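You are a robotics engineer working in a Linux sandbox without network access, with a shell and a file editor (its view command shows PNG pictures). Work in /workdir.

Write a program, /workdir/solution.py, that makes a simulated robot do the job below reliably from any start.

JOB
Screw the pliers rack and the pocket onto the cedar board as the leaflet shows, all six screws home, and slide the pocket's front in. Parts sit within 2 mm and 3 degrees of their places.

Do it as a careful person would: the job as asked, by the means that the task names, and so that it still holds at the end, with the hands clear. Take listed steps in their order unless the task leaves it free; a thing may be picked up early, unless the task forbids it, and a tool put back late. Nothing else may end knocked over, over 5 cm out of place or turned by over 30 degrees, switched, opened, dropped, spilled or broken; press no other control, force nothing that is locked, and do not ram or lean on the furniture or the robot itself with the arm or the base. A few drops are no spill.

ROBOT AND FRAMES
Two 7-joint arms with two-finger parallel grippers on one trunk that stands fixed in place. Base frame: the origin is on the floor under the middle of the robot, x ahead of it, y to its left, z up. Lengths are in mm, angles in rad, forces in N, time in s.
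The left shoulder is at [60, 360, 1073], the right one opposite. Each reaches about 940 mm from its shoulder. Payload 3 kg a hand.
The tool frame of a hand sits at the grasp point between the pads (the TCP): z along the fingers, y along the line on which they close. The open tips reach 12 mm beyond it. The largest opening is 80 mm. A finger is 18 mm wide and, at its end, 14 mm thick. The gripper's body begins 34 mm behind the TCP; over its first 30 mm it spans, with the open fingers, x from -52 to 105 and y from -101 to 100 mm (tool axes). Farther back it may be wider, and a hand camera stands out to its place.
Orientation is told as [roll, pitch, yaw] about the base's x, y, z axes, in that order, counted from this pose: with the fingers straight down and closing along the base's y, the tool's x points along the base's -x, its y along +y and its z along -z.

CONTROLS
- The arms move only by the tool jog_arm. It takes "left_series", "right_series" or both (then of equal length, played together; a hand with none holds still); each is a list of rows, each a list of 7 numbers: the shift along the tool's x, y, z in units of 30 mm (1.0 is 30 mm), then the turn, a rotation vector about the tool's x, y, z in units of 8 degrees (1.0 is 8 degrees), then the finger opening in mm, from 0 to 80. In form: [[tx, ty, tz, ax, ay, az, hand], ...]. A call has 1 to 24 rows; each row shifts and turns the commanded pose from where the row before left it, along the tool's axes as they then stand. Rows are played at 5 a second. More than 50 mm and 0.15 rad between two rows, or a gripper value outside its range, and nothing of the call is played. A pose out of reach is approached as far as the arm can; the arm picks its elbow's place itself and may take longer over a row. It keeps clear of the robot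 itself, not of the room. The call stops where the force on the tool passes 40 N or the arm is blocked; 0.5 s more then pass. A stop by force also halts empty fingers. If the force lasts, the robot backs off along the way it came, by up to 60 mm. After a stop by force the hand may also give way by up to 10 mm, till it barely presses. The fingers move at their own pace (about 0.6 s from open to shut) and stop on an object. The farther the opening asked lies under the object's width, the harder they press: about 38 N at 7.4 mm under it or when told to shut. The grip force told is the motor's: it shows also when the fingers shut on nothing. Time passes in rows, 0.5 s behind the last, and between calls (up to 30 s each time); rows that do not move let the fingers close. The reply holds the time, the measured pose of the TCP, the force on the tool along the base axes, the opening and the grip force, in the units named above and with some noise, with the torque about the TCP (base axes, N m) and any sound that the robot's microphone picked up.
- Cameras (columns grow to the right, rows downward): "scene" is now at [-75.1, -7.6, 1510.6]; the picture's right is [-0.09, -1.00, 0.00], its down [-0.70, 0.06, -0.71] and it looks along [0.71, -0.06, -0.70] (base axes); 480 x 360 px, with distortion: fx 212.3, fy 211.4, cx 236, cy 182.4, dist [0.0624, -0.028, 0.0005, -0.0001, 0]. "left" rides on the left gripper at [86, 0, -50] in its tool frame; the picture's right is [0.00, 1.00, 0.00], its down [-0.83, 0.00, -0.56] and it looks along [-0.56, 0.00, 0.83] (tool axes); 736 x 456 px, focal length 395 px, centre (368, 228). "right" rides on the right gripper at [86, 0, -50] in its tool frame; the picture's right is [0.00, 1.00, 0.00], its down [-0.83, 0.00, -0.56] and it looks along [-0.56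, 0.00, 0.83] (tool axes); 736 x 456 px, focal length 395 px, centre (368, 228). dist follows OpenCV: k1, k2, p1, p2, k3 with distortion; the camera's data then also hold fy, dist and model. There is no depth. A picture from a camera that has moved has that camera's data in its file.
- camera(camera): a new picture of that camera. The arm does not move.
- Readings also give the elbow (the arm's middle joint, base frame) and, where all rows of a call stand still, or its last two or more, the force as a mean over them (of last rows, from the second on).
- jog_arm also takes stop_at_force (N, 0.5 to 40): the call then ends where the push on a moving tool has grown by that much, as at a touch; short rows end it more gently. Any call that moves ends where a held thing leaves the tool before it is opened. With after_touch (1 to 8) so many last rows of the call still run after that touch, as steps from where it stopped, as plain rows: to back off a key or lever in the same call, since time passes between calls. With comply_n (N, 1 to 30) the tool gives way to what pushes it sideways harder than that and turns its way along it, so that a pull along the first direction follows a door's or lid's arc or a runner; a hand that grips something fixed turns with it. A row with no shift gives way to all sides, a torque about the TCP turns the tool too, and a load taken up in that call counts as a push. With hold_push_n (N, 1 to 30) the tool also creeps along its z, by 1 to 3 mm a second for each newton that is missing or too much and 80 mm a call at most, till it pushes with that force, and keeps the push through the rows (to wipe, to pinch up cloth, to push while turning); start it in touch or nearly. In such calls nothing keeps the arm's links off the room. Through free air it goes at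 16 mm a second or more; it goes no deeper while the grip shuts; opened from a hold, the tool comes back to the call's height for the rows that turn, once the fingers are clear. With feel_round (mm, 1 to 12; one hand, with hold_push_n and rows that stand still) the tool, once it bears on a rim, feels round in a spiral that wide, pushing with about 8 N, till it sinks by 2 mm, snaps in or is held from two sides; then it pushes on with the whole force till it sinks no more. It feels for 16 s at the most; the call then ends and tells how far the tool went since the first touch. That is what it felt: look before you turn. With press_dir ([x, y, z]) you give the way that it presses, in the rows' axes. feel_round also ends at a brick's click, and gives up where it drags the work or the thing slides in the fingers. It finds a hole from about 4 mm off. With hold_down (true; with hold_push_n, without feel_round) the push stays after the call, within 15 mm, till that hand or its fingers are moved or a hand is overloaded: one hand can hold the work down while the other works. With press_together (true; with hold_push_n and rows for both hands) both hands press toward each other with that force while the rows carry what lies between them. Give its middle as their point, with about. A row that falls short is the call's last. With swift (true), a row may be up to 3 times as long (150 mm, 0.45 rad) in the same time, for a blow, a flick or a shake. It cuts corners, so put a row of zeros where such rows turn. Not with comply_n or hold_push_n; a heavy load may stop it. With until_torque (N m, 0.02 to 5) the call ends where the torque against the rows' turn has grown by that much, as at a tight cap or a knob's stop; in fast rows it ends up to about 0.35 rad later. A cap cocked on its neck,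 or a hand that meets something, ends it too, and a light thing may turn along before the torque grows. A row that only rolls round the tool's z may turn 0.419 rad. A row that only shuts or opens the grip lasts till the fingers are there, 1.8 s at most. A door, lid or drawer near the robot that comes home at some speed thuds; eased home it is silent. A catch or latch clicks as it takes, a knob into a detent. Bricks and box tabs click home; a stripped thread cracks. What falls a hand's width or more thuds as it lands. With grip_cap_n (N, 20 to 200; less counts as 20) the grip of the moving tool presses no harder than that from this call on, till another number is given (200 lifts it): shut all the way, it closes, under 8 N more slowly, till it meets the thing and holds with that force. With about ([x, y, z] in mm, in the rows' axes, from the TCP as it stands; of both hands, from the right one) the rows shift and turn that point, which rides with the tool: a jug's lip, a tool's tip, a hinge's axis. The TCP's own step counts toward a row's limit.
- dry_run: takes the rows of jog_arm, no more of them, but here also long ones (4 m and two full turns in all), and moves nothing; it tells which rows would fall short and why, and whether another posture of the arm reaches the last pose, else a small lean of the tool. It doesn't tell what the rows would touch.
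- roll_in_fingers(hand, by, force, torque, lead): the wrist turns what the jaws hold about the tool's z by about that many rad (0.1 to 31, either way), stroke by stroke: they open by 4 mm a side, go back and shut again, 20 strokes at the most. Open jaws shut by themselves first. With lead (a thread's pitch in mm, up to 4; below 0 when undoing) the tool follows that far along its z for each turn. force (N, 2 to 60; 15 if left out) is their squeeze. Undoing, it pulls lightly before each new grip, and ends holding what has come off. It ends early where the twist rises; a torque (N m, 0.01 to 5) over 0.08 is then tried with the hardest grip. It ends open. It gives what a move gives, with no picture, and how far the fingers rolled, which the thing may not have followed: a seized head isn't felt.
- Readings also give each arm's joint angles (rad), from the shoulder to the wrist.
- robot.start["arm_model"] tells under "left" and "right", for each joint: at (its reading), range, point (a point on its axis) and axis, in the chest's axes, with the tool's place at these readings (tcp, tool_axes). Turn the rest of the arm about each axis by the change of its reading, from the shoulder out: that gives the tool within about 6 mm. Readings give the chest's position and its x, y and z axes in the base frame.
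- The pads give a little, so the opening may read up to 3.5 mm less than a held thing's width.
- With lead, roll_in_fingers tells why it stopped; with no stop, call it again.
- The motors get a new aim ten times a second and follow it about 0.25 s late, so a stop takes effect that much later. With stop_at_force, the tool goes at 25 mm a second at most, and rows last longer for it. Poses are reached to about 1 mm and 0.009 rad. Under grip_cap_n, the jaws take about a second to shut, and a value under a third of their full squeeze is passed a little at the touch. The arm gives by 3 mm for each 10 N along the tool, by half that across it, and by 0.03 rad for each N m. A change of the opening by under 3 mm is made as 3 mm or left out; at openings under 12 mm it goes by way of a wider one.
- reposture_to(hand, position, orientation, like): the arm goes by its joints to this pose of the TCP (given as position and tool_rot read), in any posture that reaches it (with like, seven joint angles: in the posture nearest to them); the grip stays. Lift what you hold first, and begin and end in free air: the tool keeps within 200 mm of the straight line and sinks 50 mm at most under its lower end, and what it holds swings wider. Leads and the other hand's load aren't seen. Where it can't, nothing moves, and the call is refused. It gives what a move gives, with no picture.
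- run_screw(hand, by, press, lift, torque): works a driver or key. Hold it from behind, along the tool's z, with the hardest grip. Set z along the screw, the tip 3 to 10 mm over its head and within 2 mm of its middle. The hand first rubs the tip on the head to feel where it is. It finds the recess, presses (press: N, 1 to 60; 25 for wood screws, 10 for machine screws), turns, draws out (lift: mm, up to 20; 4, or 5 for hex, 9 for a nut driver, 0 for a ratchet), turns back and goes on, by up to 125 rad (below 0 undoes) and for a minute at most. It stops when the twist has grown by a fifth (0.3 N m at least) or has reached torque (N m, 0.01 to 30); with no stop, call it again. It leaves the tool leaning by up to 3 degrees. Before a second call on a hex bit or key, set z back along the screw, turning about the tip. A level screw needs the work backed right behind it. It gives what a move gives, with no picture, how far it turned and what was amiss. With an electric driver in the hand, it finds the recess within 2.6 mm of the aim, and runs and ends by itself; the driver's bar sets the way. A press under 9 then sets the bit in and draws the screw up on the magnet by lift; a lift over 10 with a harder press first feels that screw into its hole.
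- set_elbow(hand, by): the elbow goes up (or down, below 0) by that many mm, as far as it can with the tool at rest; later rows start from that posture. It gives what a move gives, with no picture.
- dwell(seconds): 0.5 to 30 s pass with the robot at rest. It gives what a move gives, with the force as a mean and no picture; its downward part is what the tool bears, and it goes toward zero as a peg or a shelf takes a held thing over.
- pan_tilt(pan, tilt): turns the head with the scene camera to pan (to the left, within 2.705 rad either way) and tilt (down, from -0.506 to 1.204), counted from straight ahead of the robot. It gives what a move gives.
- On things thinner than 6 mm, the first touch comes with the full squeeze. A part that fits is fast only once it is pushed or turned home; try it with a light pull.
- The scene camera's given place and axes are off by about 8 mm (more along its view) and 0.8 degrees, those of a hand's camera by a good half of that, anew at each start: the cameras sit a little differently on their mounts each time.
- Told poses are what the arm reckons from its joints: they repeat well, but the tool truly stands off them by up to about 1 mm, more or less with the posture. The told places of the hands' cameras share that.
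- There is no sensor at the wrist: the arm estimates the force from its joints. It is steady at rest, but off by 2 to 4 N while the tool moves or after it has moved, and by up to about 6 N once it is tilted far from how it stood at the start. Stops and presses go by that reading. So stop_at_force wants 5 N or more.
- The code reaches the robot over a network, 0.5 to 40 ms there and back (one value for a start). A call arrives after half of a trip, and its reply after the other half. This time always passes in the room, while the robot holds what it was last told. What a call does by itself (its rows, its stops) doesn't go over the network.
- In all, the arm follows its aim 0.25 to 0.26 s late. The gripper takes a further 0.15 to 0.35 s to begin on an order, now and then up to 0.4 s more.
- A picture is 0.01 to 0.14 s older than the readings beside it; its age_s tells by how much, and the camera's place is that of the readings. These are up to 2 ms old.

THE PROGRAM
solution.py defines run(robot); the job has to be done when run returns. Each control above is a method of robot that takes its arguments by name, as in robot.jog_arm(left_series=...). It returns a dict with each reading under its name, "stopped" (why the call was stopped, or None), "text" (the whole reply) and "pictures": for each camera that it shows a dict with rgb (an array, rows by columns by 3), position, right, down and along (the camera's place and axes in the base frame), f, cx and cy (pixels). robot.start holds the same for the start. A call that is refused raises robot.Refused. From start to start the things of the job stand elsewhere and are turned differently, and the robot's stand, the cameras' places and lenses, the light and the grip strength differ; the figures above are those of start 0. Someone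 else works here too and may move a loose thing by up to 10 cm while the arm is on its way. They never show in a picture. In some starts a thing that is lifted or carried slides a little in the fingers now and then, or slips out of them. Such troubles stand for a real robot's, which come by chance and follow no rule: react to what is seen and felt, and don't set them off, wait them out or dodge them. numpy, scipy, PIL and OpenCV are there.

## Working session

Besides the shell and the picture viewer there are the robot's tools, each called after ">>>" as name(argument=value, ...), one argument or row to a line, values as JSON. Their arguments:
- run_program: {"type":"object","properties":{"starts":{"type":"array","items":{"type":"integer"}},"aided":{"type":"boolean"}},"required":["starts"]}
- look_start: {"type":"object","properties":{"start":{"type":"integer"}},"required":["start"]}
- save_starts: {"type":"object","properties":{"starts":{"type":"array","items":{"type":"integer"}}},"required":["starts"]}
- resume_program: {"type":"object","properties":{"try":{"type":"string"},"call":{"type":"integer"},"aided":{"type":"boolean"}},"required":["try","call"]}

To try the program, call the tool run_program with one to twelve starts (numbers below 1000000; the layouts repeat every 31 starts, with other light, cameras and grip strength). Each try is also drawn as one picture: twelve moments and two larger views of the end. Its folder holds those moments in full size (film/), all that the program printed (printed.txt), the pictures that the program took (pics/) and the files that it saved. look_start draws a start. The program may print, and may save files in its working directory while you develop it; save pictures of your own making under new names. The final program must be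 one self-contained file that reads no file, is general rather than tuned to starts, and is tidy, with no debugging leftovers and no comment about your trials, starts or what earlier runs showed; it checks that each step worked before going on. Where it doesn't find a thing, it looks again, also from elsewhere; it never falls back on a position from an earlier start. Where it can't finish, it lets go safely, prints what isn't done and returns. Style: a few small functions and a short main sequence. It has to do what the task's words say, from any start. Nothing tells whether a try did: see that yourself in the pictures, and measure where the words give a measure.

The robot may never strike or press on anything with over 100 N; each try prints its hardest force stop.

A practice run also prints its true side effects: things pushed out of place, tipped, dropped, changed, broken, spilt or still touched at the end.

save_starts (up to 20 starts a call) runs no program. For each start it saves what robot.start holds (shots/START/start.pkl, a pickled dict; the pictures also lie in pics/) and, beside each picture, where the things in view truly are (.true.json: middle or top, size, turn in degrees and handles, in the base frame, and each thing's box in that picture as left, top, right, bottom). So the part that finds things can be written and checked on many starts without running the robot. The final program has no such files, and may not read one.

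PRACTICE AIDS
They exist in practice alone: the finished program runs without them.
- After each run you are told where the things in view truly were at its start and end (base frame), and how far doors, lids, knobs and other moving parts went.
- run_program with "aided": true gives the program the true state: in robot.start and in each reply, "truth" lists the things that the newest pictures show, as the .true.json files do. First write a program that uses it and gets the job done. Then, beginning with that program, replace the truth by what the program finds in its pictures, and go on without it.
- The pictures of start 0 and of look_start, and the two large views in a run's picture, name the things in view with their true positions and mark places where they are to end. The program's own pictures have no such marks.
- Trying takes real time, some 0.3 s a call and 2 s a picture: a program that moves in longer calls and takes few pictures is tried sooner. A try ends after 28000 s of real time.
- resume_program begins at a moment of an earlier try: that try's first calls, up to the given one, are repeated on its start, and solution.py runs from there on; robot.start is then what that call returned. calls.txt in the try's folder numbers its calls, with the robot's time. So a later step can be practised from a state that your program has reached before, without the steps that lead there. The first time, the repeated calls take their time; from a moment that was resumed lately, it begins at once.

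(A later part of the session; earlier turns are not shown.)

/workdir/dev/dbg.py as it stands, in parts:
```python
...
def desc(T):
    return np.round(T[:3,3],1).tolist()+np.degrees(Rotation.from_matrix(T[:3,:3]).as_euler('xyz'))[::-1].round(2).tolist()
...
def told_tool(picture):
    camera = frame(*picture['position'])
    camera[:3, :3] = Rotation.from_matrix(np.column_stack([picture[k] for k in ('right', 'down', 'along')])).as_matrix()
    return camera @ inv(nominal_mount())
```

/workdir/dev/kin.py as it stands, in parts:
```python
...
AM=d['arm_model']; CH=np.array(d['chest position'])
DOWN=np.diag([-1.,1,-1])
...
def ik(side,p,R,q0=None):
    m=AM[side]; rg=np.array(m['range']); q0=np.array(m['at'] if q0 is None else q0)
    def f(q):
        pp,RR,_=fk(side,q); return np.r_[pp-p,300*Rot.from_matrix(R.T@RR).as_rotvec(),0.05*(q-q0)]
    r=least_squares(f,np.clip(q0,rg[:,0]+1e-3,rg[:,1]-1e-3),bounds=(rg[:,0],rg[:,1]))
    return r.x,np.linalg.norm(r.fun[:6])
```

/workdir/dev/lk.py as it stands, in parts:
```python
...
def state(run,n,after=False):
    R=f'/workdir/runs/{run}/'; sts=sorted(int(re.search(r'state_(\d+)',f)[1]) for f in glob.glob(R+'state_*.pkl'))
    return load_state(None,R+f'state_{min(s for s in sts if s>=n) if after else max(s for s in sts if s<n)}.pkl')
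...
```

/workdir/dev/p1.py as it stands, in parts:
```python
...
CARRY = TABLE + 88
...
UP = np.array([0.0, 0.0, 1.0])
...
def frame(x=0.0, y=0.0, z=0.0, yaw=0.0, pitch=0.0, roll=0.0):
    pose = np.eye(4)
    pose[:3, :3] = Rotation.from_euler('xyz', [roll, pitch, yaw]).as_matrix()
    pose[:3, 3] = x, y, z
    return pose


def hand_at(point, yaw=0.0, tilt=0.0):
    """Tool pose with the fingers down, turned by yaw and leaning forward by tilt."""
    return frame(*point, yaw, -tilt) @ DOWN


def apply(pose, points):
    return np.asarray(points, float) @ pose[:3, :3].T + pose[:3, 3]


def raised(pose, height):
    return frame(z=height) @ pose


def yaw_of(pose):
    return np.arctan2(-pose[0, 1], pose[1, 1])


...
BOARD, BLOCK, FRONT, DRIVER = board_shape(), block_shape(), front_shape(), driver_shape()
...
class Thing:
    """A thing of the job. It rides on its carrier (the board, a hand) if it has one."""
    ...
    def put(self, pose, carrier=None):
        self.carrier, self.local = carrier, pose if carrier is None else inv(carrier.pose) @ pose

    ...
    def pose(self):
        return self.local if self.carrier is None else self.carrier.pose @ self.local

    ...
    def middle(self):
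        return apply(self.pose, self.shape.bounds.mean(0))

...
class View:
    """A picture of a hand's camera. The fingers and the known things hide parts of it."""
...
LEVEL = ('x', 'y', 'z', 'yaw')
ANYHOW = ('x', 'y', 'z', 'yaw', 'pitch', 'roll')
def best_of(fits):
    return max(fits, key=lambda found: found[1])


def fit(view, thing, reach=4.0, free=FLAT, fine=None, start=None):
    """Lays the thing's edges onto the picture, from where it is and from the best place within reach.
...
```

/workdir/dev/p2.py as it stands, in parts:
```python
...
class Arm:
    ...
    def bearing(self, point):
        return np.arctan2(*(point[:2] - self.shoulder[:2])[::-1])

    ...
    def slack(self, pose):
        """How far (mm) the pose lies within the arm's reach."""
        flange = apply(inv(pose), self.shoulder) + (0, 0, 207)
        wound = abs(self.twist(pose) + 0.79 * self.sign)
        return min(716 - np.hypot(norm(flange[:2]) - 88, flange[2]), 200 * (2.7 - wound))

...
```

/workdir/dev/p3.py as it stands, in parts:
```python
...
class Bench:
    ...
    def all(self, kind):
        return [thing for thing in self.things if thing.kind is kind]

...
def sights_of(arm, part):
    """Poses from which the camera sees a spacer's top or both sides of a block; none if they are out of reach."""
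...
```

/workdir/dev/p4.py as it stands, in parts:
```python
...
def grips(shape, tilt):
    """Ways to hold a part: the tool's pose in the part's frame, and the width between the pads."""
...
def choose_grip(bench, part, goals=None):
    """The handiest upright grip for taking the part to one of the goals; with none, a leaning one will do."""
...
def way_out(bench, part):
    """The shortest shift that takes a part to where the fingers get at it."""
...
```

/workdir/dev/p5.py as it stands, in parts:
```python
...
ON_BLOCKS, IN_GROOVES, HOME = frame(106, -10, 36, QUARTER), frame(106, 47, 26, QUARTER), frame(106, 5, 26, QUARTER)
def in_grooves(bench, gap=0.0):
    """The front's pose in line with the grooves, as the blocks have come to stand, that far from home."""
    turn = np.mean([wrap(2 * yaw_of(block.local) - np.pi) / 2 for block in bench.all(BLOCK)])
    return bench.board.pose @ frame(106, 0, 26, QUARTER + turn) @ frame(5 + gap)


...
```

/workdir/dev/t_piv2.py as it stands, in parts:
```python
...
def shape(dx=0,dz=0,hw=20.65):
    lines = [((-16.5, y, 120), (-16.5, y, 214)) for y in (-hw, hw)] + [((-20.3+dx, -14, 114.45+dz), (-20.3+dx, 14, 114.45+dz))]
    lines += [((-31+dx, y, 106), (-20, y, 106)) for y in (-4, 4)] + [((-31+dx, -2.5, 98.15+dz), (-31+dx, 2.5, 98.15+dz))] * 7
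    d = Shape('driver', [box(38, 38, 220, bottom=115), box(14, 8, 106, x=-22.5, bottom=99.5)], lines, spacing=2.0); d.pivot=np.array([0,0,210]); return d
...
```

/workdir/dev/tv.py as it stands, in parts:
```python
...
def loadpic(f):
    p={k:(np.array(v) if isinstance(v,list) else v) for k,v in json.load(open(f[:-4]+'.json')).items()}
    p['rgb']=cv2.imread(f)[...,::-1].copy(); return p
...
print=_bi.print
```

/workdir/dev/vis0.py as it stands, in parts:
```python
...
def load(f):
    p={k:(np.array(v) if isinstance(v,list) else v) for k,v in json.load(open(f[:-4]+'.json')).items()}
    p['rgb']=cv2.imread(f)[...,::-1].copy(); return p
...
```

>>> run_program(
  starts=[213,217,221,222],
)

```text
start 213: the program ran to its end; ended at 522 s after 326 calls; force stops 0; side effects: none; picture: runs/061_start213/film.png
truly, at the start (base frame, mm): cedar board middle [783.0, -74.0, 749.0], turned -93.0 degrees; walnut spacer middle [720.0, 173.0, 750.0], turned -174.0 degrees; walnut spacer middle [612.0, 279.0, 750.0], turned 154.0 degrees; pliers bar middle [596.0, 17.0, 747.0], turned -81.0 degrees; grooved cherry block middle [857.0, 201.0, 750.0], turned -150.0 degrees; grooved cherry block middle [934.0, 216.0, 750.0], turned 0.0 degrees; pocket front middle [773.0, 366.0, 750.0], turned -90.0 degrees; wood screw middle [593.0, -337.0, 761.0], turned -59.0 degrees; wood screw middle [608.0, -363.0, 761.0], turned -59.0 degrees; wood screw middle [624.0, -389.0, 761.0], turned -59.0 degrees; wood screw middle [619.0, -322.0, 761.0], turned -59.0 degrees; wood screw middle [634.0, -347.0, 761.0], turned -59.0 degrees; wood screw middle [650.0, -373.0, 761.0], turned -59.0 degrees; screw stand middle [621.0, -355.0, 754.0], turned -59.0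 degrees; electric cross screwdriver middle [885.0, -368.0, 899.0], turned -105.0 degrees; cross screwdriver middle [865.0, -449.0, 841.0], turned -105.0 degrees
truly, at the end (base frame, mm): cedar board middle [674.0, 8.0, 749.0], turned -94.0 degrees; walnut spacer middle [675.0, 13.0, 766.0], turned 175.0 degrees; walnut spacer middle [684.0, 153.0, 766.0], turned 175.0 degrees; pliers bar middle [660.0, 85.0, 783.0], turned -94.0 degrees; grooved cherry block middle [857.0, 201.0, 750.0], turned -150.0 degrees; grooved cherry block middle [934.0, 216.0, 750.0], turned 0.0 degrees; pocket front middle [773.0, 366.0, 750.0], turned -90.0 degrees; wood screw middle [704.0, 152.0, 760.0], turned 128.0 degrees; wood screw middle [616.0, -390.0, 761.0], turned -56.0 degrees; wood screw middle [640.0, -372.0, 761.0], turned -56.0 degrees; screw stand middle [611.0, -356.0, 754.0], turned -56.0 degrees; cross screwdriver middle [865.0, -449.0, 841.0], turned -105.0 degrees; electric cross screwdriver shaft middle [673.0, -237.0, 780.0], turned to -12952.6 degrees (shut 0.0, open 360.0); way bar (green end pushed in: it drives in; red: o middle [691.0, -186.0, 780.0], slid to 5.0 (shut -5.0, open 5.0); tool block middle [875.0, -409.0, 775.0], turned -105.0 degrees
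truly, parts that move: way bar (green end pushed in: it drives in; red: o slides from -5 (shut) to 5 (open) mm: 5 at the start, 5 to 5 on the way, 5 at the end; electric cross screwdriver shaft turns from 0 (shut) to 360 (open) degrees: 0 at the start, -12952.6 to 0 on the way, -12952.6 at the end
Trying to get ready: stopped in row 10 (left hand): the held thing left the tool.
Trying to place the left block: stopped in row 11 (right hand): the held thing left the tool.
Trying to get ready: the driver cannot be taken up again.
Not done: place the left block

start 217: the program ran to its end; ended at 865 s after 551 calls; force stops 0; side effects: none; picture: runs/061_start217/film.png
truly, at the start (base frame, mm): cedar board middle [776.0, -88.0, 749.0], turned -78.0 degrees; walnut spacer middle [646.0, 144.0, 750.0], turned -168.0 degrees; walnut spacer middle [652.0, 246.0, 750.0], turned -154.0 degrees; pliers bar middle [597.0, -123.0, 747.0], turned -110.0 degrees; grooved cherry block middle [914.0, 144.0, 750.0], turned 165.0 degrees; grooved cherry block middle [764.0, 198.0, 750.0], turned 14.0 degrees; pocket front middle [833.0, 323.0, 750.0], turned -112.0 degrees; wood screw middle [745.0, -325.0, 761.0], turned -78.0 degrees; wood screw middle [751.0, -355.0, 761.0], turned -78.0 degrees; wood screw middle [757.0, -384.0, 761.0], turned -78.0 degrees; wood screw middle [774.0, -319.0, 761.0], turned -78.0 degrees; wood screw middle [780.0, -348.0, 761.0], turned -78.0 degrees; wood screw middle [786.0, -378.0, 761.0], turned -78.0 degrees; screw stand middle [765.0, -352.0, 754.0], turned -78.0 degrees; electric cross screwdriver middle [900.0, -391.0, 899.0], turned -95.0 degrees; way bar (green end pushed in: it drives in; red: o middle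 [896.0, -391.0, 848.0], slid to 5.0 (shut -5.0, open 5.0)
truly, at the end (base frame, mm): cedar board middle [639.0, 19.0, 749.0], turned -78.0 degrees; walnut spacer middle [639.0, 25.0, 766.0], turned -169.0 degrees; walnut spacer middle [611.0, 161.0, 766.0], turned -169.0 degrees; pliers bar middle [605.0, 89.0, 783.0], turned -78.0 degrees; grooved cherry block middle [653.0, -45.0, 766.0], turned -169.0 degrees; grooved cherry block middle [669.0, -123.0, 766.0], turned 10.0 degrees; pocket front middle [665.0, -83.0, 775.0], turned -78.0 degrees; wood screw middle [653.0, -45.0, 760.0], turned -149.0 degrees; wood screw middle [658.0, 28.0, 760.0], turned 172.0 degrees; wood screw middle [668.0, -124.0, 760.0], turned 116.0 degrees; electric cross screwdriver middle [899.0, -393.0, 899.0], turned -95.0 degrees; screw stand middle [761.0, -350.0, 754.0], turned -76.0 degrees; cross screwdriver middle [894.0, -474.0, 841.0], turned -95.0 degrees; way bar (green end pushed in: it drives in; red: o middle [895.0, -392.0, 848.0], slid to 5.0 (shut -5.0, open 5.0); electric cross screwdriver shaft middle [901.0, -391.0, 795.0], turned to -14271.8 degrees (shut 0.0, open 360.0)
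truly, parts that move: way bar (green end pushed in: it drives in; red: o slides from -5 (shut) to 5 (open) mm: 5 at the start, 5 to 5 on the way, 5 at the end; electric cross screwdriver shaft turns from 0 (shut) to 360 (open) degrees: 0 at the start, -14271.8 to 0 on the way, -14271.8 at the end
Trying to place the left block: the grooved block is not where it should be.

start 221: the program ran to its end; ended at 793 s after 492 calls; force stops 0; side effects: none; picture: runs/061_start221/film.png
truly, at the start (base frame, mm): cedar board middle [783.0, -186.0, 749.0], turned -91.0 degrees; walnut spacer middle [615.0, 93.0, 750.0], turned -176.0 degrees; walnut spacer middle [645.0, 203.0, 750.0], turned 147.0 degrees; pliers bar middle [587.0, -143.0, 747.0], turned -81.0 degrees; grooved cherry block middle [830.0, 43.0, 750.0], turned -152.0 degrees; grooved cherry block middle [882.0, 195.0, 750.0], turned 21.0 degrees; pocket front middle [819.0, 277.0, 750.0], turned -120.0 degrees; wood screw middle [615.0, -292.0, 761.0], turned -111.0 degrees; wood screw middle [604.0, -320.0, 761.0], turned -111.0 degrees; wood screw middle [593.0, -348.0, 761.0], turned -111.0 degrees; wood screw middle [643.0, -303.0, 761.0], turned -111.0 degrees; wood screw middle [632.0, -331.0, 761.0], turned -111.0 degrees; wood screw middle [621.0, -359.0, 761.0], turned -111.0 degrees; screw stand middle [617.0, -326.0, 754.0], turned -111.0 degrees; electric cross screwdriver middle [839.0, -458.0, 899.0], turned -122.0 degrees; cross screwdriver middle [795.0, -529.0, 841.0], turned -122.0 degrees
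truly, at the end (base frame, mm): cedar board middle [650.0, -13.0, 749.0], turned -94.0 degrees; walnut spacer middle [650.0, -7.0, 766.0], turned 176.0 degrees; walnut spacer middle [660.0, 132.0, 766.0], turned 176.0 degrees; pliers bar middle [635.0, 64.0, 783.0], turned -94.0 degrees; grooved cherry block middle [645.0, -78.0, 766.0], turned 175.0 degrees; grooved cherry block middle [640.0, -158.0, 766.0], turned -5.0 degrees; pocket front middle [647.0, -119.0, 775.0], turned -94.0 degrees; wood screw middle [670.0, -9.0, 760.0], turned 166.0 degrees; wood screw middle [630.0, -6.0, 774.0], turned 13.0 degrees; wood screw middle [645.0, -78.0, 760.0], turned 78.0 degrees; wood screw middle [639.0, -158.0, 760.0], turned 141.0 degrees; cross screwdriver middle [795.0, -529.0, 841.0], turned -122.0 degrees; electric cross screwdriver middle [839.0, -456.0, 899.0], turned -122.0 degrees; screw stand middle [611.0, -326.0, 754.0], turned -113.0 degrees; way bar (green end pushed in: it drives in; red: o middle [835.0, -454.0, 848.0], slid to 5.0 (shut -5.0, open 5.0); electric cross screwdriver shaft middle [840.0, -458.0, 795.0], turned to -14434.1 degrees (shut 0.0, open 360.0)
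truly, parts that move: way bar (green end pushed in: it drives in; red: o slides from -5 (shut) to 5 (open) mm: 5 at the start, 5 to 5 on the way, 5 at the end; electric cross screwdriver shaft turns from 0 (shut) to 360 (open) degrees: 0 at the start, -14434.1 to 0 on the way, -14434.1 at the end

start 222: the program ran to its end; ended at 822 s after 528 calls; force stops 0; side effects: none; picture: runs/061_start222/film.png
truly, at the start (base frame, mm): cedar board middle [765.0, -72.0, 749.0], turned -92.0 degrees; walnut spacer middle [611.0, 148.0, 750.0], turned 164.0 degrees; walnut spacer middle [685.0, 261.0, 750.0], turned 166.0 degrees; pliers bar middle [641.0, -93.0, 747.0], turned -83.0 degrees; grooved cherry block middle [888.0, 138.0, 750.0], turned 160.0 degrees; grooved cherry block middle [736.0, 188.0, 750.0], turned 39.0 degrees; pocket front middle [791.0, 333.0, 750.0], turned -45.0 degrees; wood screw middle [588.0, -250.0, 761.0], turned -84.0 degrees; wood screw middle [591.0, -280.0, 761.0], turned -84.0 degrees; wood screw middle [594.0, -310.0, 761.0], turned -84.0 degrees; wood screw middle [618.0, -247.0, 761.0], turned -84.0 degrees; wood screw middle [621.0, -277.0, 761.0], turned -84.0 degrees; wood screw middle [624.0, -307.0, 761.0], turned -84.0 degrees; screw stand middle [606.0, -279.0, 754.0], turned -84.0 degrees; electric cross screwdriver middle [752.0, -381.0, 899.0], turned -72.0 degrees; way bar (green end pushed in: it drives in; red: o middle [747.0, -383.0, 848.0], slid to 5.0 (shut -5.0, open 5.0)
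truly, at the end (base frame, mm): cedar board middle [668.0, 10.0, 749.0], turned -95.0 degrees; walnut spacer middle [669.0, 15.0, 766.0], turned 175.0 degrees; walnut spacer middle [681.0, 155.0, 766.0], turned 174.0 degrees; pliers bar middle [655.0, 87.0, 783.0], turned -95.0 degrees; grooved cherry block middle [662.0, -56.0, 766.0], turned 174.0 degrees; grooved cherry block middle [655.0, -135.0, 766.0], turned -6.0 degrees; pocket front middle [664.0, -96.0, 775.0], turned -95.0 degrees; wood screw middle [662.0, -56.0, 760.0], turned -179.0 degrees; wood screw middle [655.0, -136.0, 760.0], turned 84.0 degrees; electric cross screwdriver middle [751.0, -379.0, 899.0], turned -72.0 degrees; way bar (green end pushed in: it drives in; red: o middle [746.0, -382.0, 848.0], slid to 5.0 (shut -5.0, open 5.0); cross screwdriver middle [778.0, -460.0, 841.0], turned -72.0 degrees; screw stand middle [593.0, -280.0, 754.0], turned -85.0 degrees; tool block middle [766.0, -421.0, 775.0], turned -72.0 degrees
truly, parts that move: way bar (green end pushed in: it drives in; red: o slides from -5 (shut) to 5 (open) mm: 5 at the start, 5 to 5 on the way, 5 at the end; electric cross screwdriver shaft turns from 0 (shut) to 360 (open) degrees: 0 at the start, -14409.5 to 0 on the way, -14409.5 at the end
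```

```bash
cd /workdir; cat dev/dbg.py; grep -n "driver \[" runs/061_start213/trace.txt | cut -c1-130 | tail -14; tail -22 runs/061_start213/trace.txt | cut -c1-250; ls runs/061_start213/*.pkl | tail -4; ls runs/060_start221/pics | tail -12; ls runs/060_start217/pics/*.png | tail -70 | xargs -n1 basename | tr '\n' ' '
```

```text
import pickle as _pickle, time as _time, builtins as _bi
def log(*a):
    with open('trace.txt', 'a') as f: _bi.print(*a, file=f)
def print(*a):
    log('PRINT', *a); _bi.print(*a, flush=True)
def desc(T):
    return np.round(T[:3,3],1).tolist()+np.degrees(Rotation.from_matrix(T[:3,:3]).as_euler('xyz'))[::-1].round(2).tolist()
def robot_keys(r): return [k for k in r if k.startswith(('left_','right_','chest','head','time'))]
class Spy:
    def __init__(s, robot, n=0):
        s._r, s.n, s.start, s.Refused = robot, n, robot.start, robot.Refused
    def __getattr__(s, name):
        f = getattr(s._r, name)
        def g(**kw):
            r = f(**kw); s.n += 1
            sides = [k[:-7] for k in kw if k.endswith('_series')] or [kw[k] for k in ('hand',) if k in kw]
            o = {k: (len(v) if k.endswith('_series') else np.round(v,2).tolist() if isinstance(v,list) else v) for k, v in kw.items()}
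            line = f'  #{s.n} {name} {o} t={r.get("time")}'
            for d in sides:
                line += f' | {r[d+"_position"]} {r[d+"_tool_rot"]} F{r[d+"_wrist_force"]} T{r[d+"_torque"]} o{r[d+"_opening"]} g{r[d+"_finger_force"]} J{np.round(r[d+"_joint angles"],1).tolist()}'
            extra = [l for l in r['text'].split('\n') if l.split(':')[0] not in robot_keys(r) and name != 'camera']
            log(line.replace('_series',''), *extra)
            return r
        return g
def save_state(bench):
    robot = bench.robot; n = robot.n
    def th(t): return (t.shape.name, None if t.local is NOWHERE else t.local, None if t.carrier is None else (t.carrier.side if isinstance(t.carrier, Arm) else bench.things.index(t.carrier)), {k:v for k,v in vars(t).items() if k not in ('shape','kind','local','carrier')}|{'sideways':t.shape is not t.kind})
    _pickle.dump(dict(n=n, things=[th(t) for t in bench.things], table=vars(bench.table), arms=[{k: v for k, v in vars(a).items() if k != 'robot'} for a in bench.arms],
        extra={k:v for k,v in vars(bench).items() if k not in ('robot','things','table','arms','left','right','board','holder','stand','outlooks')}), open(f'state_{n}.pkl', 'wb'))
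    log(f'STATE {n}')
def load_state(robot, path):
    d = _pickle.load(open(path, 'rb')); bench = Bench.__new__(Bench)
    bench.robot = Spy(robot, d['n']) if robot else None; bench.arms = []
    for a in d['arms']:
        arm = Arm.__new__(Arm); arm.squeeze=35; arm.joints=arm.easy_joints=[0,-0.1,0,2.2,0,1,0]; vars(arm).update(a); arm.robot = bench.robot; bench.arms.append(arm)
        if robot and arm.side+'_position' in robot.start: arm.note(robot.start)
    bench.left, bench.right = bench.arms; bench.outlooks = itertools.cycle(OUTLOOKS)
    bench.table = Table(); vars(bench.table).update(d['table']); bench.aim_errors=globals().get('TIPERR',[]); vars(bench).update(d['extra']); bench.aim_errors=bench.aim_errors or [np.zeros(3)]
    shapes = {s.name: s for s in globals().values() if isinstance(s, Shape)}
    bench.things = [Thing(shapes[n], NOWHERE if l is None else l) for n, l, c, e in d['things']]
    bench.board, bench.holder, bench.stand = bench.things[:3]
    for t, (n, l, c, e) in zip(bench.things, d['things']):
        t.carrier = None if c is None else getattr(bench, c) if isinstance(c, str) else bench.things[c]; vars(t).update(e); t.screwed=t.screwed or []; t.load=getattr(t,'load',0); t.shape=SIDEWAYS[t.kind] if e.get('sideways') else t.kind
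    return bench
def _tints(self, points):
    logs = np.log((self.sample(self.project(points)) + 6) / self.arm.table_colour)
    return np.dstack([-np.diff(logs), logs[..., 0]])
View.tints = _tints

def told_tool(picture):
    camera = frame(*picture['position'])
    camera[:3, :3] = Rotation.from_matrix(np.column_stack([picture[k] for k in ('right', 'down', 'along')])).as_matrix()
    return camera @ inv(nominal_mount())
312:driver [0.2, 0.1, 0.3, -0.0, -0.05, 0.03] tip in tool [57.71, 0.64, 187.84]
324:driver [-0.1, -0.0, -0.1, -0.0, 0.02, -0.02] tip in tool [57.79, 0.61, 187.87]
329:driver [0.2, -0.1, -0.3, 0.0, -0.06, -0.03] tip in tool [57.66, 0.54, 188.19]
356:driver [-0.1, -0.1, 0.2, -0.0, 0.02, -0.04] tip in tool [57.69, 0.4, 187.95]
409:driver [0.0, -0.1, 0.2, 0.0, -0.01, -0.04] tip in tool [57.59, 0.31, 187.8]
431:driver [-0.3, 0.2, 0.1, 0.0, 0.08, 0.08] tip in tool [57.82, 0.56, 187.6]
436:driver [0.2, -0.1, -0.2, 0.0, -0.07, -0.03] tip in tool [57.66, 0.5, 187.9]
479:driver [-1.5, -0.1, 0.0, 0.0, 0.41, -0.03] tip in tool [59.08, 0.38, 187.42]
487:driver [-0.2, 0.1, 0.1, 0.0, 0.06, 0.02] tip in tool [59.25, 0.44, 187.23]
499:driver [-0.1, 0.1, 0.1, 0.0, 0.02, 0.03] tip in tool [59.3, 0.53, 187.16]
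504:driver [0.2, -0.1, -0.2, 0.0, -0.06, -0.05] tip in tool [59.15, 0.39, 187.43]
543:driver [-1.7, 0.4, 0.3, 0.0, 0.47, 0.13] tip in tool [60.71, 0.83, 186.61]
551:driver [0.1, -0.1, -0.1, 0.0, -0.04, -0.02] tip in tool [60.59, 0.77, 186.71]
581:driver [-1.1, -0.0, -0.0, 0.0, 0.29, -0.0] tip in tool [61.62, 0.78, 186.4]
confirm board [672.2, 8.4, 740.2, -94.04] [1.13 0.   0.89 0.79] 
confirm pliers bar [658.1, 84.7, 776.2, -94.31] [0.37 0.   0.77 0.95] 
moved [-0.3  0.1  0.2] local [-75.1, -19.4, 36.0, -0.27, 0.0, 0.0]
STATE 316
=== STEP place the left block
  #317 jog_arm {'right': 15} t=510.2 | [592.8, -340.9, 1072.1] [0.0, -0.075, 0.178] F[0.5, 1.8, -1.1] T[-0.07, 0.08, -0.09] o0.0 g12.9 J[0.0, -0.1, 0.0, 2.2, 0.0, 1.0, -0.2] right joints allow a turn about the tool's z of: [2.094, -3.491] heard: thud
PRINT Trying to place the left block: stopped in row 11 (right hand): the held thing left the tool.
STATE 317
=== STEP get ready
  #318 jog_arm {'left': 3} t=511.5 | [559.6, 449.9, 1080.3] [0.003, -0.004, 0.002] F[0.3, -1.7, 0.1] T[0.18, -0.06, -0.12] o43.0 g0.1 J[0.1, -0.1, -0.3, 2.2, -0.0, 1.1, -0.1] left joints allow a turn about the tool's z of: [3.491, -2.269] heard: thud
  #319 jog_arm {'left': 2} t=512.5 | [559.6, 449.9, 1080.3] [0.003, -0.004, 0.002] F[0.4, -1.6, 0.1] T[0.17, -0.06, -0.13] o43.0 g0.0 J[0.1, -0.1, -0.3, 2.2, -0.0, 1.1, -0.1] left joints allow a turn about the tool's z of: [3.491, -2.269]
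  #320 jog_arm {'right': 3} t=514.0 | [592.8, -341.0, 1072.0] [-0.002, -0.073, 0.18] F[0.6, 1.7, -1.3] T[-0.09, 0.05, -0.09] o10.1 g0.1 J[0.0, -0.1, 0.0, 2.2, 0.0, 1.0, -0.2] right joints allow a turn about the tool's z of: [2.094, -3.491]
  #321 jog_arm {'right': 2} t=514.9 | [592.6, -341.0, 1080.0] [-0.002, -0.073, 0.18] F[1.0, -0.1, -1.8] T[0.09, -0.07, 0.04] o10.1 g0.0 J[0.0, -0.1, 0.0, 2.2, 0.0, 1.0, -0.2] right joints allow a turn about the tool's z of: [2.094, -3.491]
PRINT Trying to get ready: the driver cannot be taken up again.
STATE 321
=== STEP clear the hands
  #322 jog_arm {'left': 3} t=516.5 | [559.6, 449.8, 1080.3] [0.003, -0.004, 0.002] F[0.3, -1.6, 0.0] T[0.17, -0.07, -0.12] o53.1 g0.0 J[0.1, -0.1, -0.3, 2.2, -0.0, 1.1, -0.1] left joints allow a turn about the tool's z of: [3.491, -2.269]
  #323 jog_arm {'left': 2} t=517.4 | [559.7, 450.0, 1079.3] [0.003, -0.004, 0.002] F[0.3, -2.1, -0.1] T[0.24, -0.06, -0.1] o53.1 g0.0 J[0.1, -0.1, -0.3, 2.2, -0.0, 1.1, -0.1] left joints allow a turn about the tool's z of: [3.491, -2.269]
  #324 jog_arm {'right': 3} t=518.9 | [592.6, -340.9, 1080.1] [-0.002, -0.073, 0.18] F[1.0, 0.0, -1.7] T[0.1, -0.08, 0.02] o20.0 g0.0 J[0.0, -0.1, 0.0, 2.2, 0.0, 1.0, -0.2] right joints allow a turn about the tool's z of: [2.094, -3.491]
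  #325 jog_arm {'right': 2} t=519.8 | [592.6, -340.9, 1080.1] [-0.002, -0.073, 0.18] F[1.0, 0.0, -1.7] T[0.08, -0.06, 0.04] o20.0 g0.1 J[0.0, -0.1, 0.0, 2.2, 0.0, 1.0, -0.2] right joints allow a turn about the tool's z of: [2.094, -3.491]
  #326 jog_arm {'right': 6} t=521.6 | [559.4, -450.3, 1079.7] [0.0, -0.005, -0.002] F[1.9, 0.0, -1.3] T[0.16, 0.16, -0.01] o20.0 g0.1 J[-0.1, -0.1, -0.1, 2.2, -0.0, 1.1, -0.2] right joints allow a turn about the tool's z of: [2.269, -3.491]
PRINT Not done: place the left block
runs/061_start213/state_316.pkl
runs/061_start213/state_317.pkl
runs/061_start213/state_321.pkl
runs/061_start213/state_43.pkl
462_right.json
462_right.png
470_left.json
470_left.png
471_right.json
471_right.png
480_left.json
480_left.png
481_right.json
481_right.png
490_right.json
490_right.png
528_left.png 531_left.png 538_left.png 543_left.png 547_left.png 553_left.png 557_right.png 559_right.png 564_right.png 567_right.png 574_right.png 576_right.png 582_right.png 584_right.png 586_right.png 591_left.png 592_right.png 598_right.png 600_right.png 605_left.png 606_right.png 611_right.png 613_right.png 615_right.png 617_right.png 620_right.png 624_left.png 625_right.png 630_right.png 632_right.png 636_left.png 637_right.png 643_right.png 645_right.png 649_left.png 650_right.png 655_right.png 657_right.png 659_right.png 663_left.png 664_right.png 670_right.png 672_right.png 676_left.png 677_right.png 682_right.png 686_left.png 687_right.png 692_right.png 696_left.png 697_right.png 703_right.png 705_right.png 707_right.png 709_right.png 712_right.png 716_left.png 717_right.png 722_right.png 724_right.png 728_left.png 729_right.png 734_right.png 736_right.png 741_left.png 742_right.png 747_right.png 749_right.png 751_right.png 754_right.png 
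```

View /workdir/runs/061_start213/film.png

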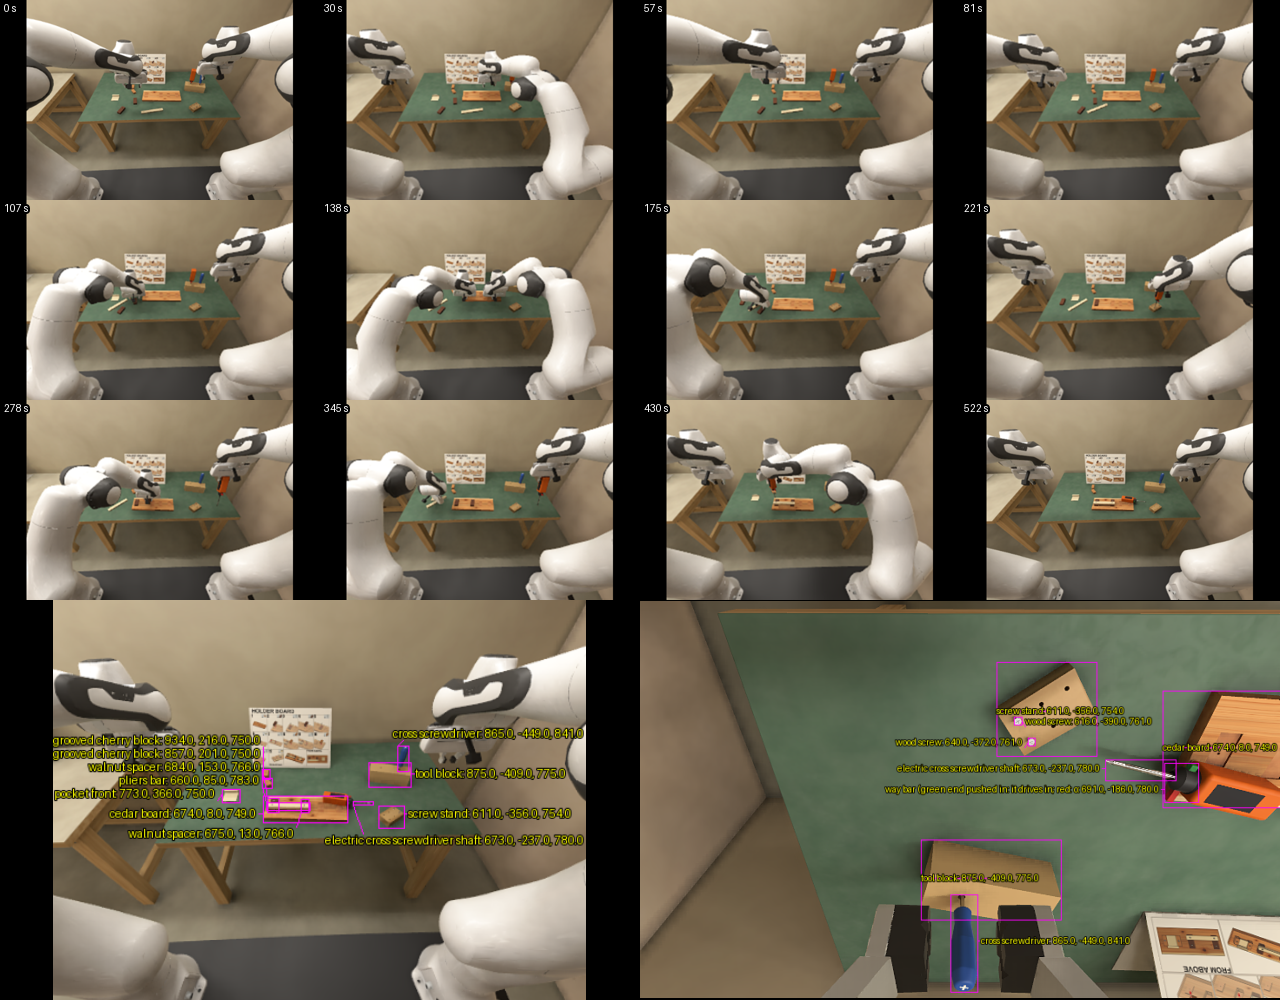

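```bash
cd /workdir; tail -32 runs/060_start221/calls.txt | tr '\n' ';'; echo; cat dev/kin.py | head -70; cat dev/t_far.py; cat dev/t_drv.py | head -30
```

```text
420 702.1 s camera;421 702.1 s camera;422 705.0 s jog_arm;423 710.1 s jog_arm;424 711.6 s jog_arm;425 713.1 s jog_arm;426 714.7 s jog_arm;427 716.4 s jog_arm;428 719.6 s jog_arm;429 719.7 s camera;430 719.7 s camera;431 721.8 s jog_arm;432 726.4 s jog_arm;433 727.4 s jog_arm;434 728.7 s jog_arm;435 730.2 s jog_arm;436 732.0 s jog_arm;437 735.8 s jog_arm;438 738.3 s jog_arm;439 738.3 s camera;440 740.4 s jog_arm;441 741.9 s jog_arm;442 743.0 s jog_arm;443 744.3 s jog_arm;444 745.7 s jog_arm;445 747.2 s jog_arm;446 749.5 s jog_arm;447 752.5 s jog_arm;448 753.6 s jog_arm;449 755.3 s jog_arm;450 757.1 s jog_arm;451 759.8 s jog_arm;
import numpy as np, pickle
from scipy.spatial.transform import Rotation as Rot
from scipy.optimize import least_squares
d=pickle.load(open('/workdir/shots/0/start.pkl','rb'))
AM=d['arm_model']; CH=np.array(d['chest position'])
DOWN=np.diag([-1.,1,-1])
def ori(yaw=0., pitch=0., roll=0.): return Rot.from_euler('xyz', [roll, pitch, yaw]).as_matrix() @ DOWN
def fk(side,q):
    m=AM[side]; R=np.eye(3); t=np.zeros(3); pts=[]
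    for i in range(7):
        a=np.array(m['axis'][i]); a/=np.linalg.norm(a); p=np.array(m['point'][i])
        pts.append(R@p+t+CH)
        Ri=Rot.from_rotvec(a*(q[i]-m['at'][i])).as_matrix()
        t=t+R@(p-Ri@p); R=R@Ri
    return R@np.array(m['tcp'])+t+CH, R@np.array(m['tool_axes']).T, pts
def ik(side,p,R,q0=None):
    m=AM[side]; rg=np.array(m['range']); q0=np.array(m['at'] if q0 is None else q0)
    def f(q):
        pp,RR,_=fk(side,q); return np.r_[pp-p,300*Rot.from_matrix(R.T@RR).as_rotvec(),0.05*(q-q0)]
    r=least_squares(f,np.clip(q0,rg[:,0]+1e-3,rg[:,1]-1e-3),bounds=(rg[:,0],rg[:,1]))
    return r.x,np.linalg.norm(r.fun[:6])
from t_plan import *
for k in sorted(runs):
    b,old=bench_of(runs[k]); arm=b.left
    for part in b.loose():
        c=choose_grip(b,part)
        if c and c[0][2,2]<-0.97: continue
        if c: print(k,part.shape.name,desc(part.pose)[:2],'tilt',round(np.arccos(-c[0][2,2]),2),round(arm.slack(part.pose@c[0]),1)); continue
        try: shift=way_out(b,part)
        except Setback as e: print(k,part.shape.name,desc(part.pose)[:2],e); continue
        point = apply(part.pose, (0, 0, part.shape.face)) + 15 * UP
        touches = [hand_at(point, arm.bearing(point), tilt) for tilt in np.arange(0, 0.66, 0.05)]
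        touch = next((touch for touch in touches if min(arm.slack(touch), arm.slack(shift @ touch)) > 3), touches[-1])
        print(k,part.shape.name,desc(part.pose)[:2],'slide',desc(shift)[:2],round(np.arccos(-touch[2,2]),2),round(arm.slack(touch),1))
from tv import *
def log(*a): pass
def rv(b,side,f,opening=80):
    a=getattr(b,side); p=loadpic(f); a.pose=a.camera_shift@told_tool(p); a.opening=opening; return View(p,a,b.things)
if __name__=='__main__':
  b=load_state(None,'/workdir/runs/017_start26/state_3.pkl')
  V=[rv(b,'right',f'/workdir/runs/017_start26/pics/{n}_right.png',o) for n,o in [('098',80),('100',80),('107',42),('110',42)]]
  H=b.one(HOLDER); confirm(V[0],H,10); print(desc(H.pose)); D=H.pose@IN_HOLDER
  grasp=frame(*eval(sys.argv[1]))@DOWN
  Ds=[D,D,V[2].tool@inv(grasp)@D,V[3].tool@inv(grasp)@D]
  print('tip in tool',(inv(grasp)@D)[:3,3])
  ims=[]
  for v,d in zip(V,Ds):
    eye=apply(inv(d),v.camera[:3,3]); print('eye',eye.round(1))
    # profile along the plane x=-21 and y=0
    for y in (0,10):
        z=np.arange(-150,260,.1); P=apply(d,np.c_[-21+0*z,y+0*z,z]); c=v.sample(v.project(P)[None])[0]; g=norm(np.gradient(c,axis=0),axis=1)/norm(np.gradient(v.project(P),axis=0),axis=1)
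        g=cv2.GaussianBlur(g[None],(0,0),4)[0]
        pk=[i for i in range(1,len(z)-1) if g[i]>g[i-1] and g[i]>=g[i+1] and g[i]>12 and 0<v.project(P[i])[1]<455]
        print('  y',y,[(round(z[i],1),int(g[i])) for i in pk])
    for z0 in (130,160,190):
        y=np.arange(-30,30,.05); P=apply(d,np.c_[-16.5+0*y,y,z0+0*y]); c=v.sample(v.project(P)[None])[0]; g=cv2.GaussianBlur(norm(np.gradient(c,axis=0),axis=1)[None],(0,0),4)[0]
        print('  z',z0,y[:400][g[:400].argmax()].round(2),y[-400:][g[-400:].argmax()].round(2))
    u=v.project(apply(d,[-21,0,80])).astype(int); im=draw(v,[Thing(DRIVER,d)],4); x0=u[0]*4-300; ims.append(im[max(0,min(u[1]*4-450,1824-800)):][:800,x0:x0+600])
  mont(ims[:3],'/workdir/pics/m.png',cols=3)
```

```bash
cd /workdir; python3 - <<'E'
from PIL import Image
d='runs/060_start217/pics/'
fs=['582_right','584_right','586_right','598_right','600_right','620_right']
W=Image.new('RGB',(1472,456*3))
for i,f in enumerate(fs): W.paste(Image.open(d+f+'.png').convert('RGB'),(736*(i%2),456*(i//2)))
W.resize((1200,1115)).save('pics/m.png')
E
```

```text
(no output)
```

View /workdir/pics/m.png

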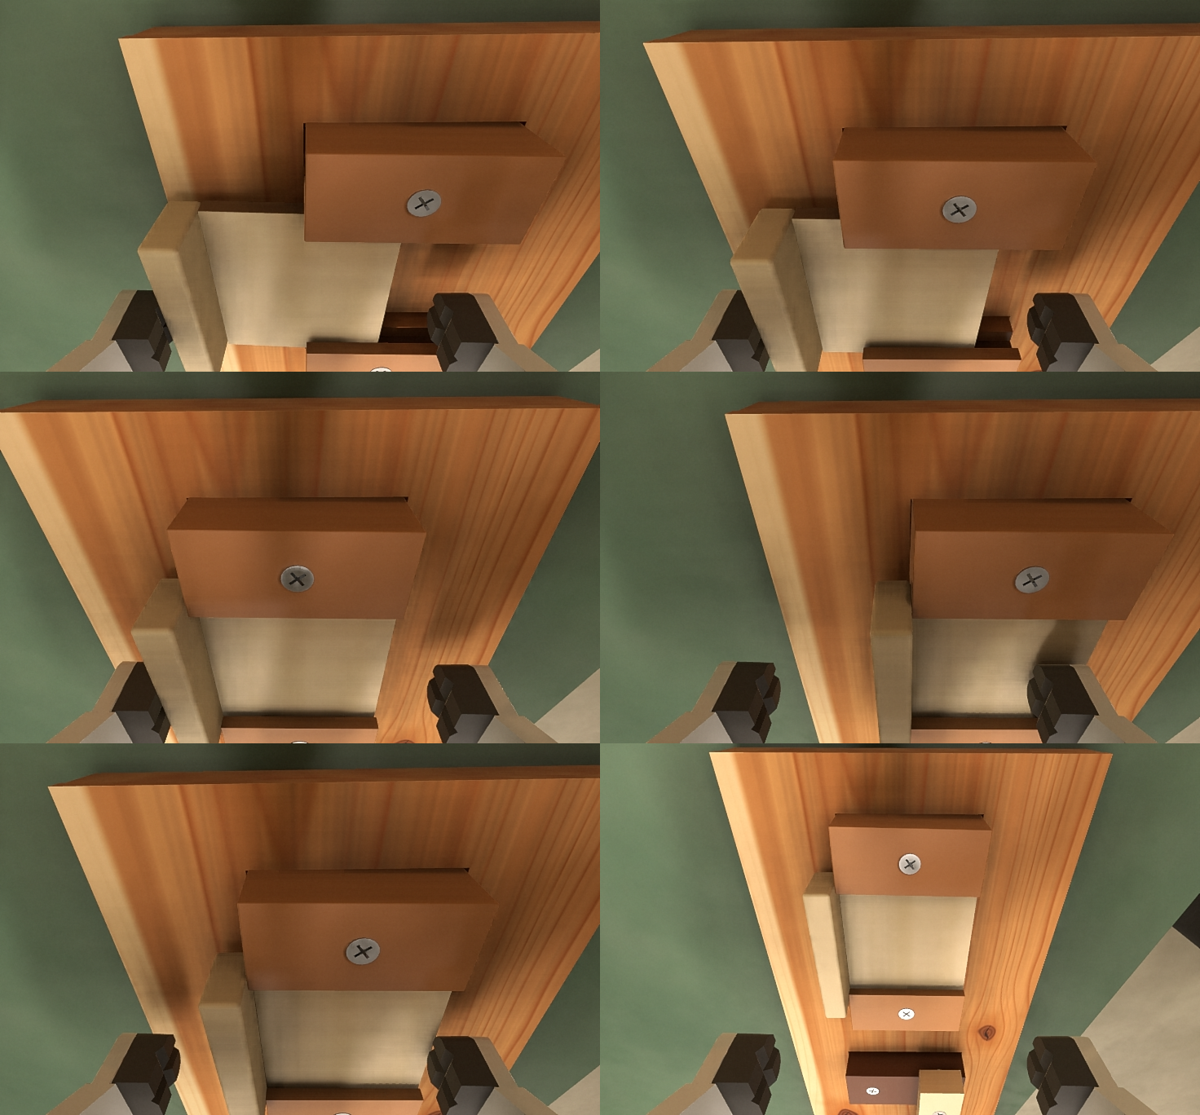

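```bash
cd /workdir/dev; cat tv.py | head -40; cat > t_217.py <<'E'
from lk import *
R='/workdir/runs/'
b=state('061_start217',10000); print(desc(b.board.pose))
front=b.all(FRONT)[0]; front.put(b.board.pose@HOME,b.board)
def vw(n):
    a=b.right; p=loadpic(R+f'060_start217/pics/{n}_right.png'); a.pose=told_tool(p); a.opening=80; return a,p
a,p=vw(620); v=View(p,a,b.things); P,m=best_of(fit(v,b.board,25,fine=LEVEL,start=frame(x,0)@b.board.pose) for x in (-20,0,20,40)); print(desc(P),m); b.board.put(frame(z=740-P[2,3])@P)
base=b.board.pose
for n in (582,584,586,598,600,611,613,615,617):
    a,p=vw(n); pushed_as=inv(frame(-35) @ grips(FRONT, 0)[0][0]); f=Thing(FRONT,a.pose@pushed_as)
    v=View(p,a,[f if t.shape is FRONT else t for t in b.things])
    P,m=best_of(fit(v,b.board,10,fine=ANYHOW,start=frame(x,0)@base) for x in (-10,0,10,20)); 
    b.board.put(frame(*P[:2,3],740,yaw_of(P)))
    print(n,desc(P),round(m,2),[(desc(inv(b.board.pose)@Q)[:4],round(k,2)) for Q,k in (fit(v,b.board,12),fit(v,b.board,12,fine=LEVEL))], round((inv(in_grooves(b)) @ f.pose)[0, 3],1))
E
python3 t_217.py; grep -h "^board \[" ../runs/05[234]*/trace.txt ../runs/061*/trace.txt | awk '{print $NF}' | sort -n | uniq -c | head -14 | tr '\n' ';'
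```

```text
import sys; sys.path.insert(0,'/workdir/dev')
import json,time,pickle,glob
for _p in ['p1','p2','p3','p4','p5','dbg']: exec(compile(open(f'/workdir/dev/{_p}.py').read(),f'/workdir/dev/{_p}.py','exec'))
from mont import mont
def loadpic(f):
    p={k:(np.array(v) if isinstance(v,list) else v) for k,v in json.load(open(f[:-4]+'.json')).items()}
    p['rgb']=cv2.imread(f)[...,::-1].copy(); return p
class FA: pass
def mk(p,x=[0]*6,opening=80,things=(),tc=None):
    x=np.array(x,float); a=FA(); a.mount=nominal_mount()@frame(*x[:3],*x[3:6]/200); a.pose=told_tool(p); a.opening=opening
    a.table_colour=table_colour(p) if tc is None else tc
    return View(p,a,things)
def draw(v,items,s=1,crop=None):
    im=cv2.resize(v.image.clip(0,255).astype(np.uint8),None,fx=s,fy=s,interpolation=cv2.INTER_CUBIC)
    for t in items:
        P=t.points; P=P[v.shows(P,t,t.pose)]
        for u in v.project(P): cv2.circle(im,tuple(((u+.5)*s*16-8).astype(int)),8,(0,255,255),-1,cv2.LINE_AA,4)
    if crop: im=im[crop[1]*s:crop[3]*s,crop[0]*s:crop[2]*s]
    return im
print=_bi.print
[639.6, 19.2, 738.8, -78.2, 0.0, 0.0]
[636.5, 15.0, 740.2, -77.57, 0.0, 0.0] 0.8887343532684284
582 [639.8, 15.4, 739.8, -76.72, -0.11, 0.11] 0.89 [([-0.1, -0.1, 0.0, 0.04], np.float64(0.87)), ([-0.1, -0.2, 0.1, 0.04], np.float64(0.89))] 30.0
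584 [639.5, 15.4, 739.9, -76.68, -0.09, 0.16] 0.86 [([-0.1, -0.2, 0.0, 0.05], np.float64(0.8)), ([-0.1, -0.2, 0.1, 0.04], np.float64(0.85))] 14.4
586 [638.8, 15.6, 740.0, -76.96, -0.02, 0.24] 0.89 [([-0.0, -0.2, 0.0, 0.05], np.float64(0.84)), ([-0.0, -0.2, -0.0, 0.05], np.float64(0.84))] -0.4
598 [638.9, 15.3, 739.6, -77.0, -0.07, 0.23] 0.81 [([0.1, -0.3, 0.0, 0.11], np.float64(0.76)), ([-0.0, -0.3, -0.3, 0.07], np.float64(0.78))] 31.5
600 [638.8, 15.6, 739.9, -77.0, -0.06, 0.24] 0.81 [([-0.0, -0.2, 0.0, 0.06], np.float64(0.79)), ([-0.0, -0.2, -0.0, 0.06], np.float64(0.79))] 15.3
611 [638.8, 15.4, 739.7, -77.01, -0.1, 0.12] 0.84 [([-0.0, -0.1, 0.0, 0.02], np.float64(0.83)), ([-0.1, -0.1, -0.1, 0.02], np.float64(0.82))] 29.8
613 [638.9, 15.3, 739.8, -76.99, -0.07, 0.22] 0.82 [([0.0, -0.2, 0.0, 0.06], np.float64(0.82)), ([-0.0, -0.2, -0.1, 0.05], np.float64(0.81))] 13.8
615 [638.0, 15.4, 739.9, -77.24, -0.05, 0.24] 0.88 [([-0.0, -0.3, 0.0, 0.07], np.float64(0.83)), ([-0.0, -0.3, -0.0, 0.07], np.float64(0.83))] -0.5
617 [636.9, 15.3, 739.8, -77.63, -0.06, 0.23] 0.88 [([0.0, -0.2, 0.0, 0.04], np.float64(0.85)), ([-0.0, -0.2, -0.1, 0.05], np.float64(0.83))] -0.6
      1 0.48;      3 0.59;      1 0.6;      1 0.61;      3 0.62;      1 0.63;      4 0.64;      3 0.65;      4 0.66;      5 0.67;      2 0.68;      5 0.69;      7 0.7;     11 0.71;
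```

```bash
cd /workdir/dev; cat > t_221.py <<'E'
from lk import *
import kin
b=state('061_start221',300); arm=b.left
blk=[t for t in b.all(BLOCK) if t.middle[1]<300][0]; blk.put(frame(951,201,740,np.radians(19)))
print([ (t.shape.name,desc(t.pose)[:2]) for t in b.things], blk.known, choose_grip(b,blk))
def chk(name,T):
    q,e=kin.ik('left',T[:3,3],T[:3,:3],[0,0.9,0,0.9,0,1.5,0]); print(name,desc(T@DOWN),'slack',round(arm.slack(T),1),'ik',round(e,1),q.round(2))
for s in sights_of(arm,blk): chk('sight',s)
shift=way_out(b,blk); print(desc(shift))
point = apply(blk.pose, (0, 0, blk.shape.face)) + 15 * UP
touches = [hand_at(point, arm.bearing(point), tilt) for tilt in np.arange(0, 0.66, 0.05)]
touch = next((touch for touch in touches if min(arm.slack(touch), arm.slack(shift @ touch)) > 3), touches[-1])
chk('touch',touch); chk('over',raised(touch,20)); chk('carry',raised(touch,CARRY-touch[2,3]))
print(kin.AM['left']['range'])
E
python3 t_221.py; python3 - <<'E'
import json,glob
fs=sorted(glob.glob('/workdir/runs/060_start221/pics/*_left.json'))
for f in fs[-22:]:
    d=json.load(open(f)); print(f[-13:-5],[round(x) for x in d['position']],end='; ')
E
```

```text
[('board', [651.4, -13.3]), ('tool block', [817.8, -494.5]), ('screw stand', [613.3, -326.3]), ('pliers bar', [637.2, 62.7]), ('pocket front', [818.9, 277.7]), ('spacer', [661.5, 131.4]), ('spacer', [651.8, -8.2]), ('grooved block', [951.0, 201.0]), ('grooved block', [800.0, 440.0]), ('driver', [632.5, -162.3])] False None
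[-35.0, -0.0, -0.0, 0.0, 0.0, 0.0]
touch [951.0, 201.0, 775.0, -10.12, -37.24, -0.0] slack -17.8 ik 14.5 [ 0.18  1.57  0.    0.47 -0.    0.44  0.  ]
over [951.0, 201.0, 795.0, -10.12, -37.24, -0.0] slack -13.0 ik 9.7 [ 0.18  1.55  0.    0.47 -0.    0.47  0.  ]
carry [951.0, 201.0, 828.0, -10.12, -37.24, -0.0] slack -6.2 ik 3.0 [ 0.18  1.5   0.    0.47 -0.    0.52  0.  ]
[[-2.86234, 2.86234], [-1.72788, 1.72788], [-2.86234, 2.86234], [0.10472, 3.03687], [-2.86234, 2.86234], [-0.57596, 3.12414], [-3.64774, 2.07694]]
205_left [654, 364, 808]; 208_left [556, 28, 866]; 217_left [565, -2, 872]; 252_left [621, 341, 850]; 258_left [619, 339, 806]; 261_left [633, 179, 882]; 269_left [643, 150, 889]; 357_left [774, 152, 836]; 363_left [475, 379, 1111]; 366_left [327, 259, 1177]; 375_left [414, 220, 1150]; 385_left [444, 341, 1087]; 394_left [472, 139, 1129]; 404_left [473, 378, 1111]; 413_left [326, 258, 1177]; 423_left [414, 219, 1151]; 432_left [444, 341, 1086]; 442_left [473, 140, 1129]; 451_left [473, 379, 1109]; 461_left [328, 260, 1178]; 470_left [413, 222, 1149]; 480_left [442, 338, 1086]; 
```

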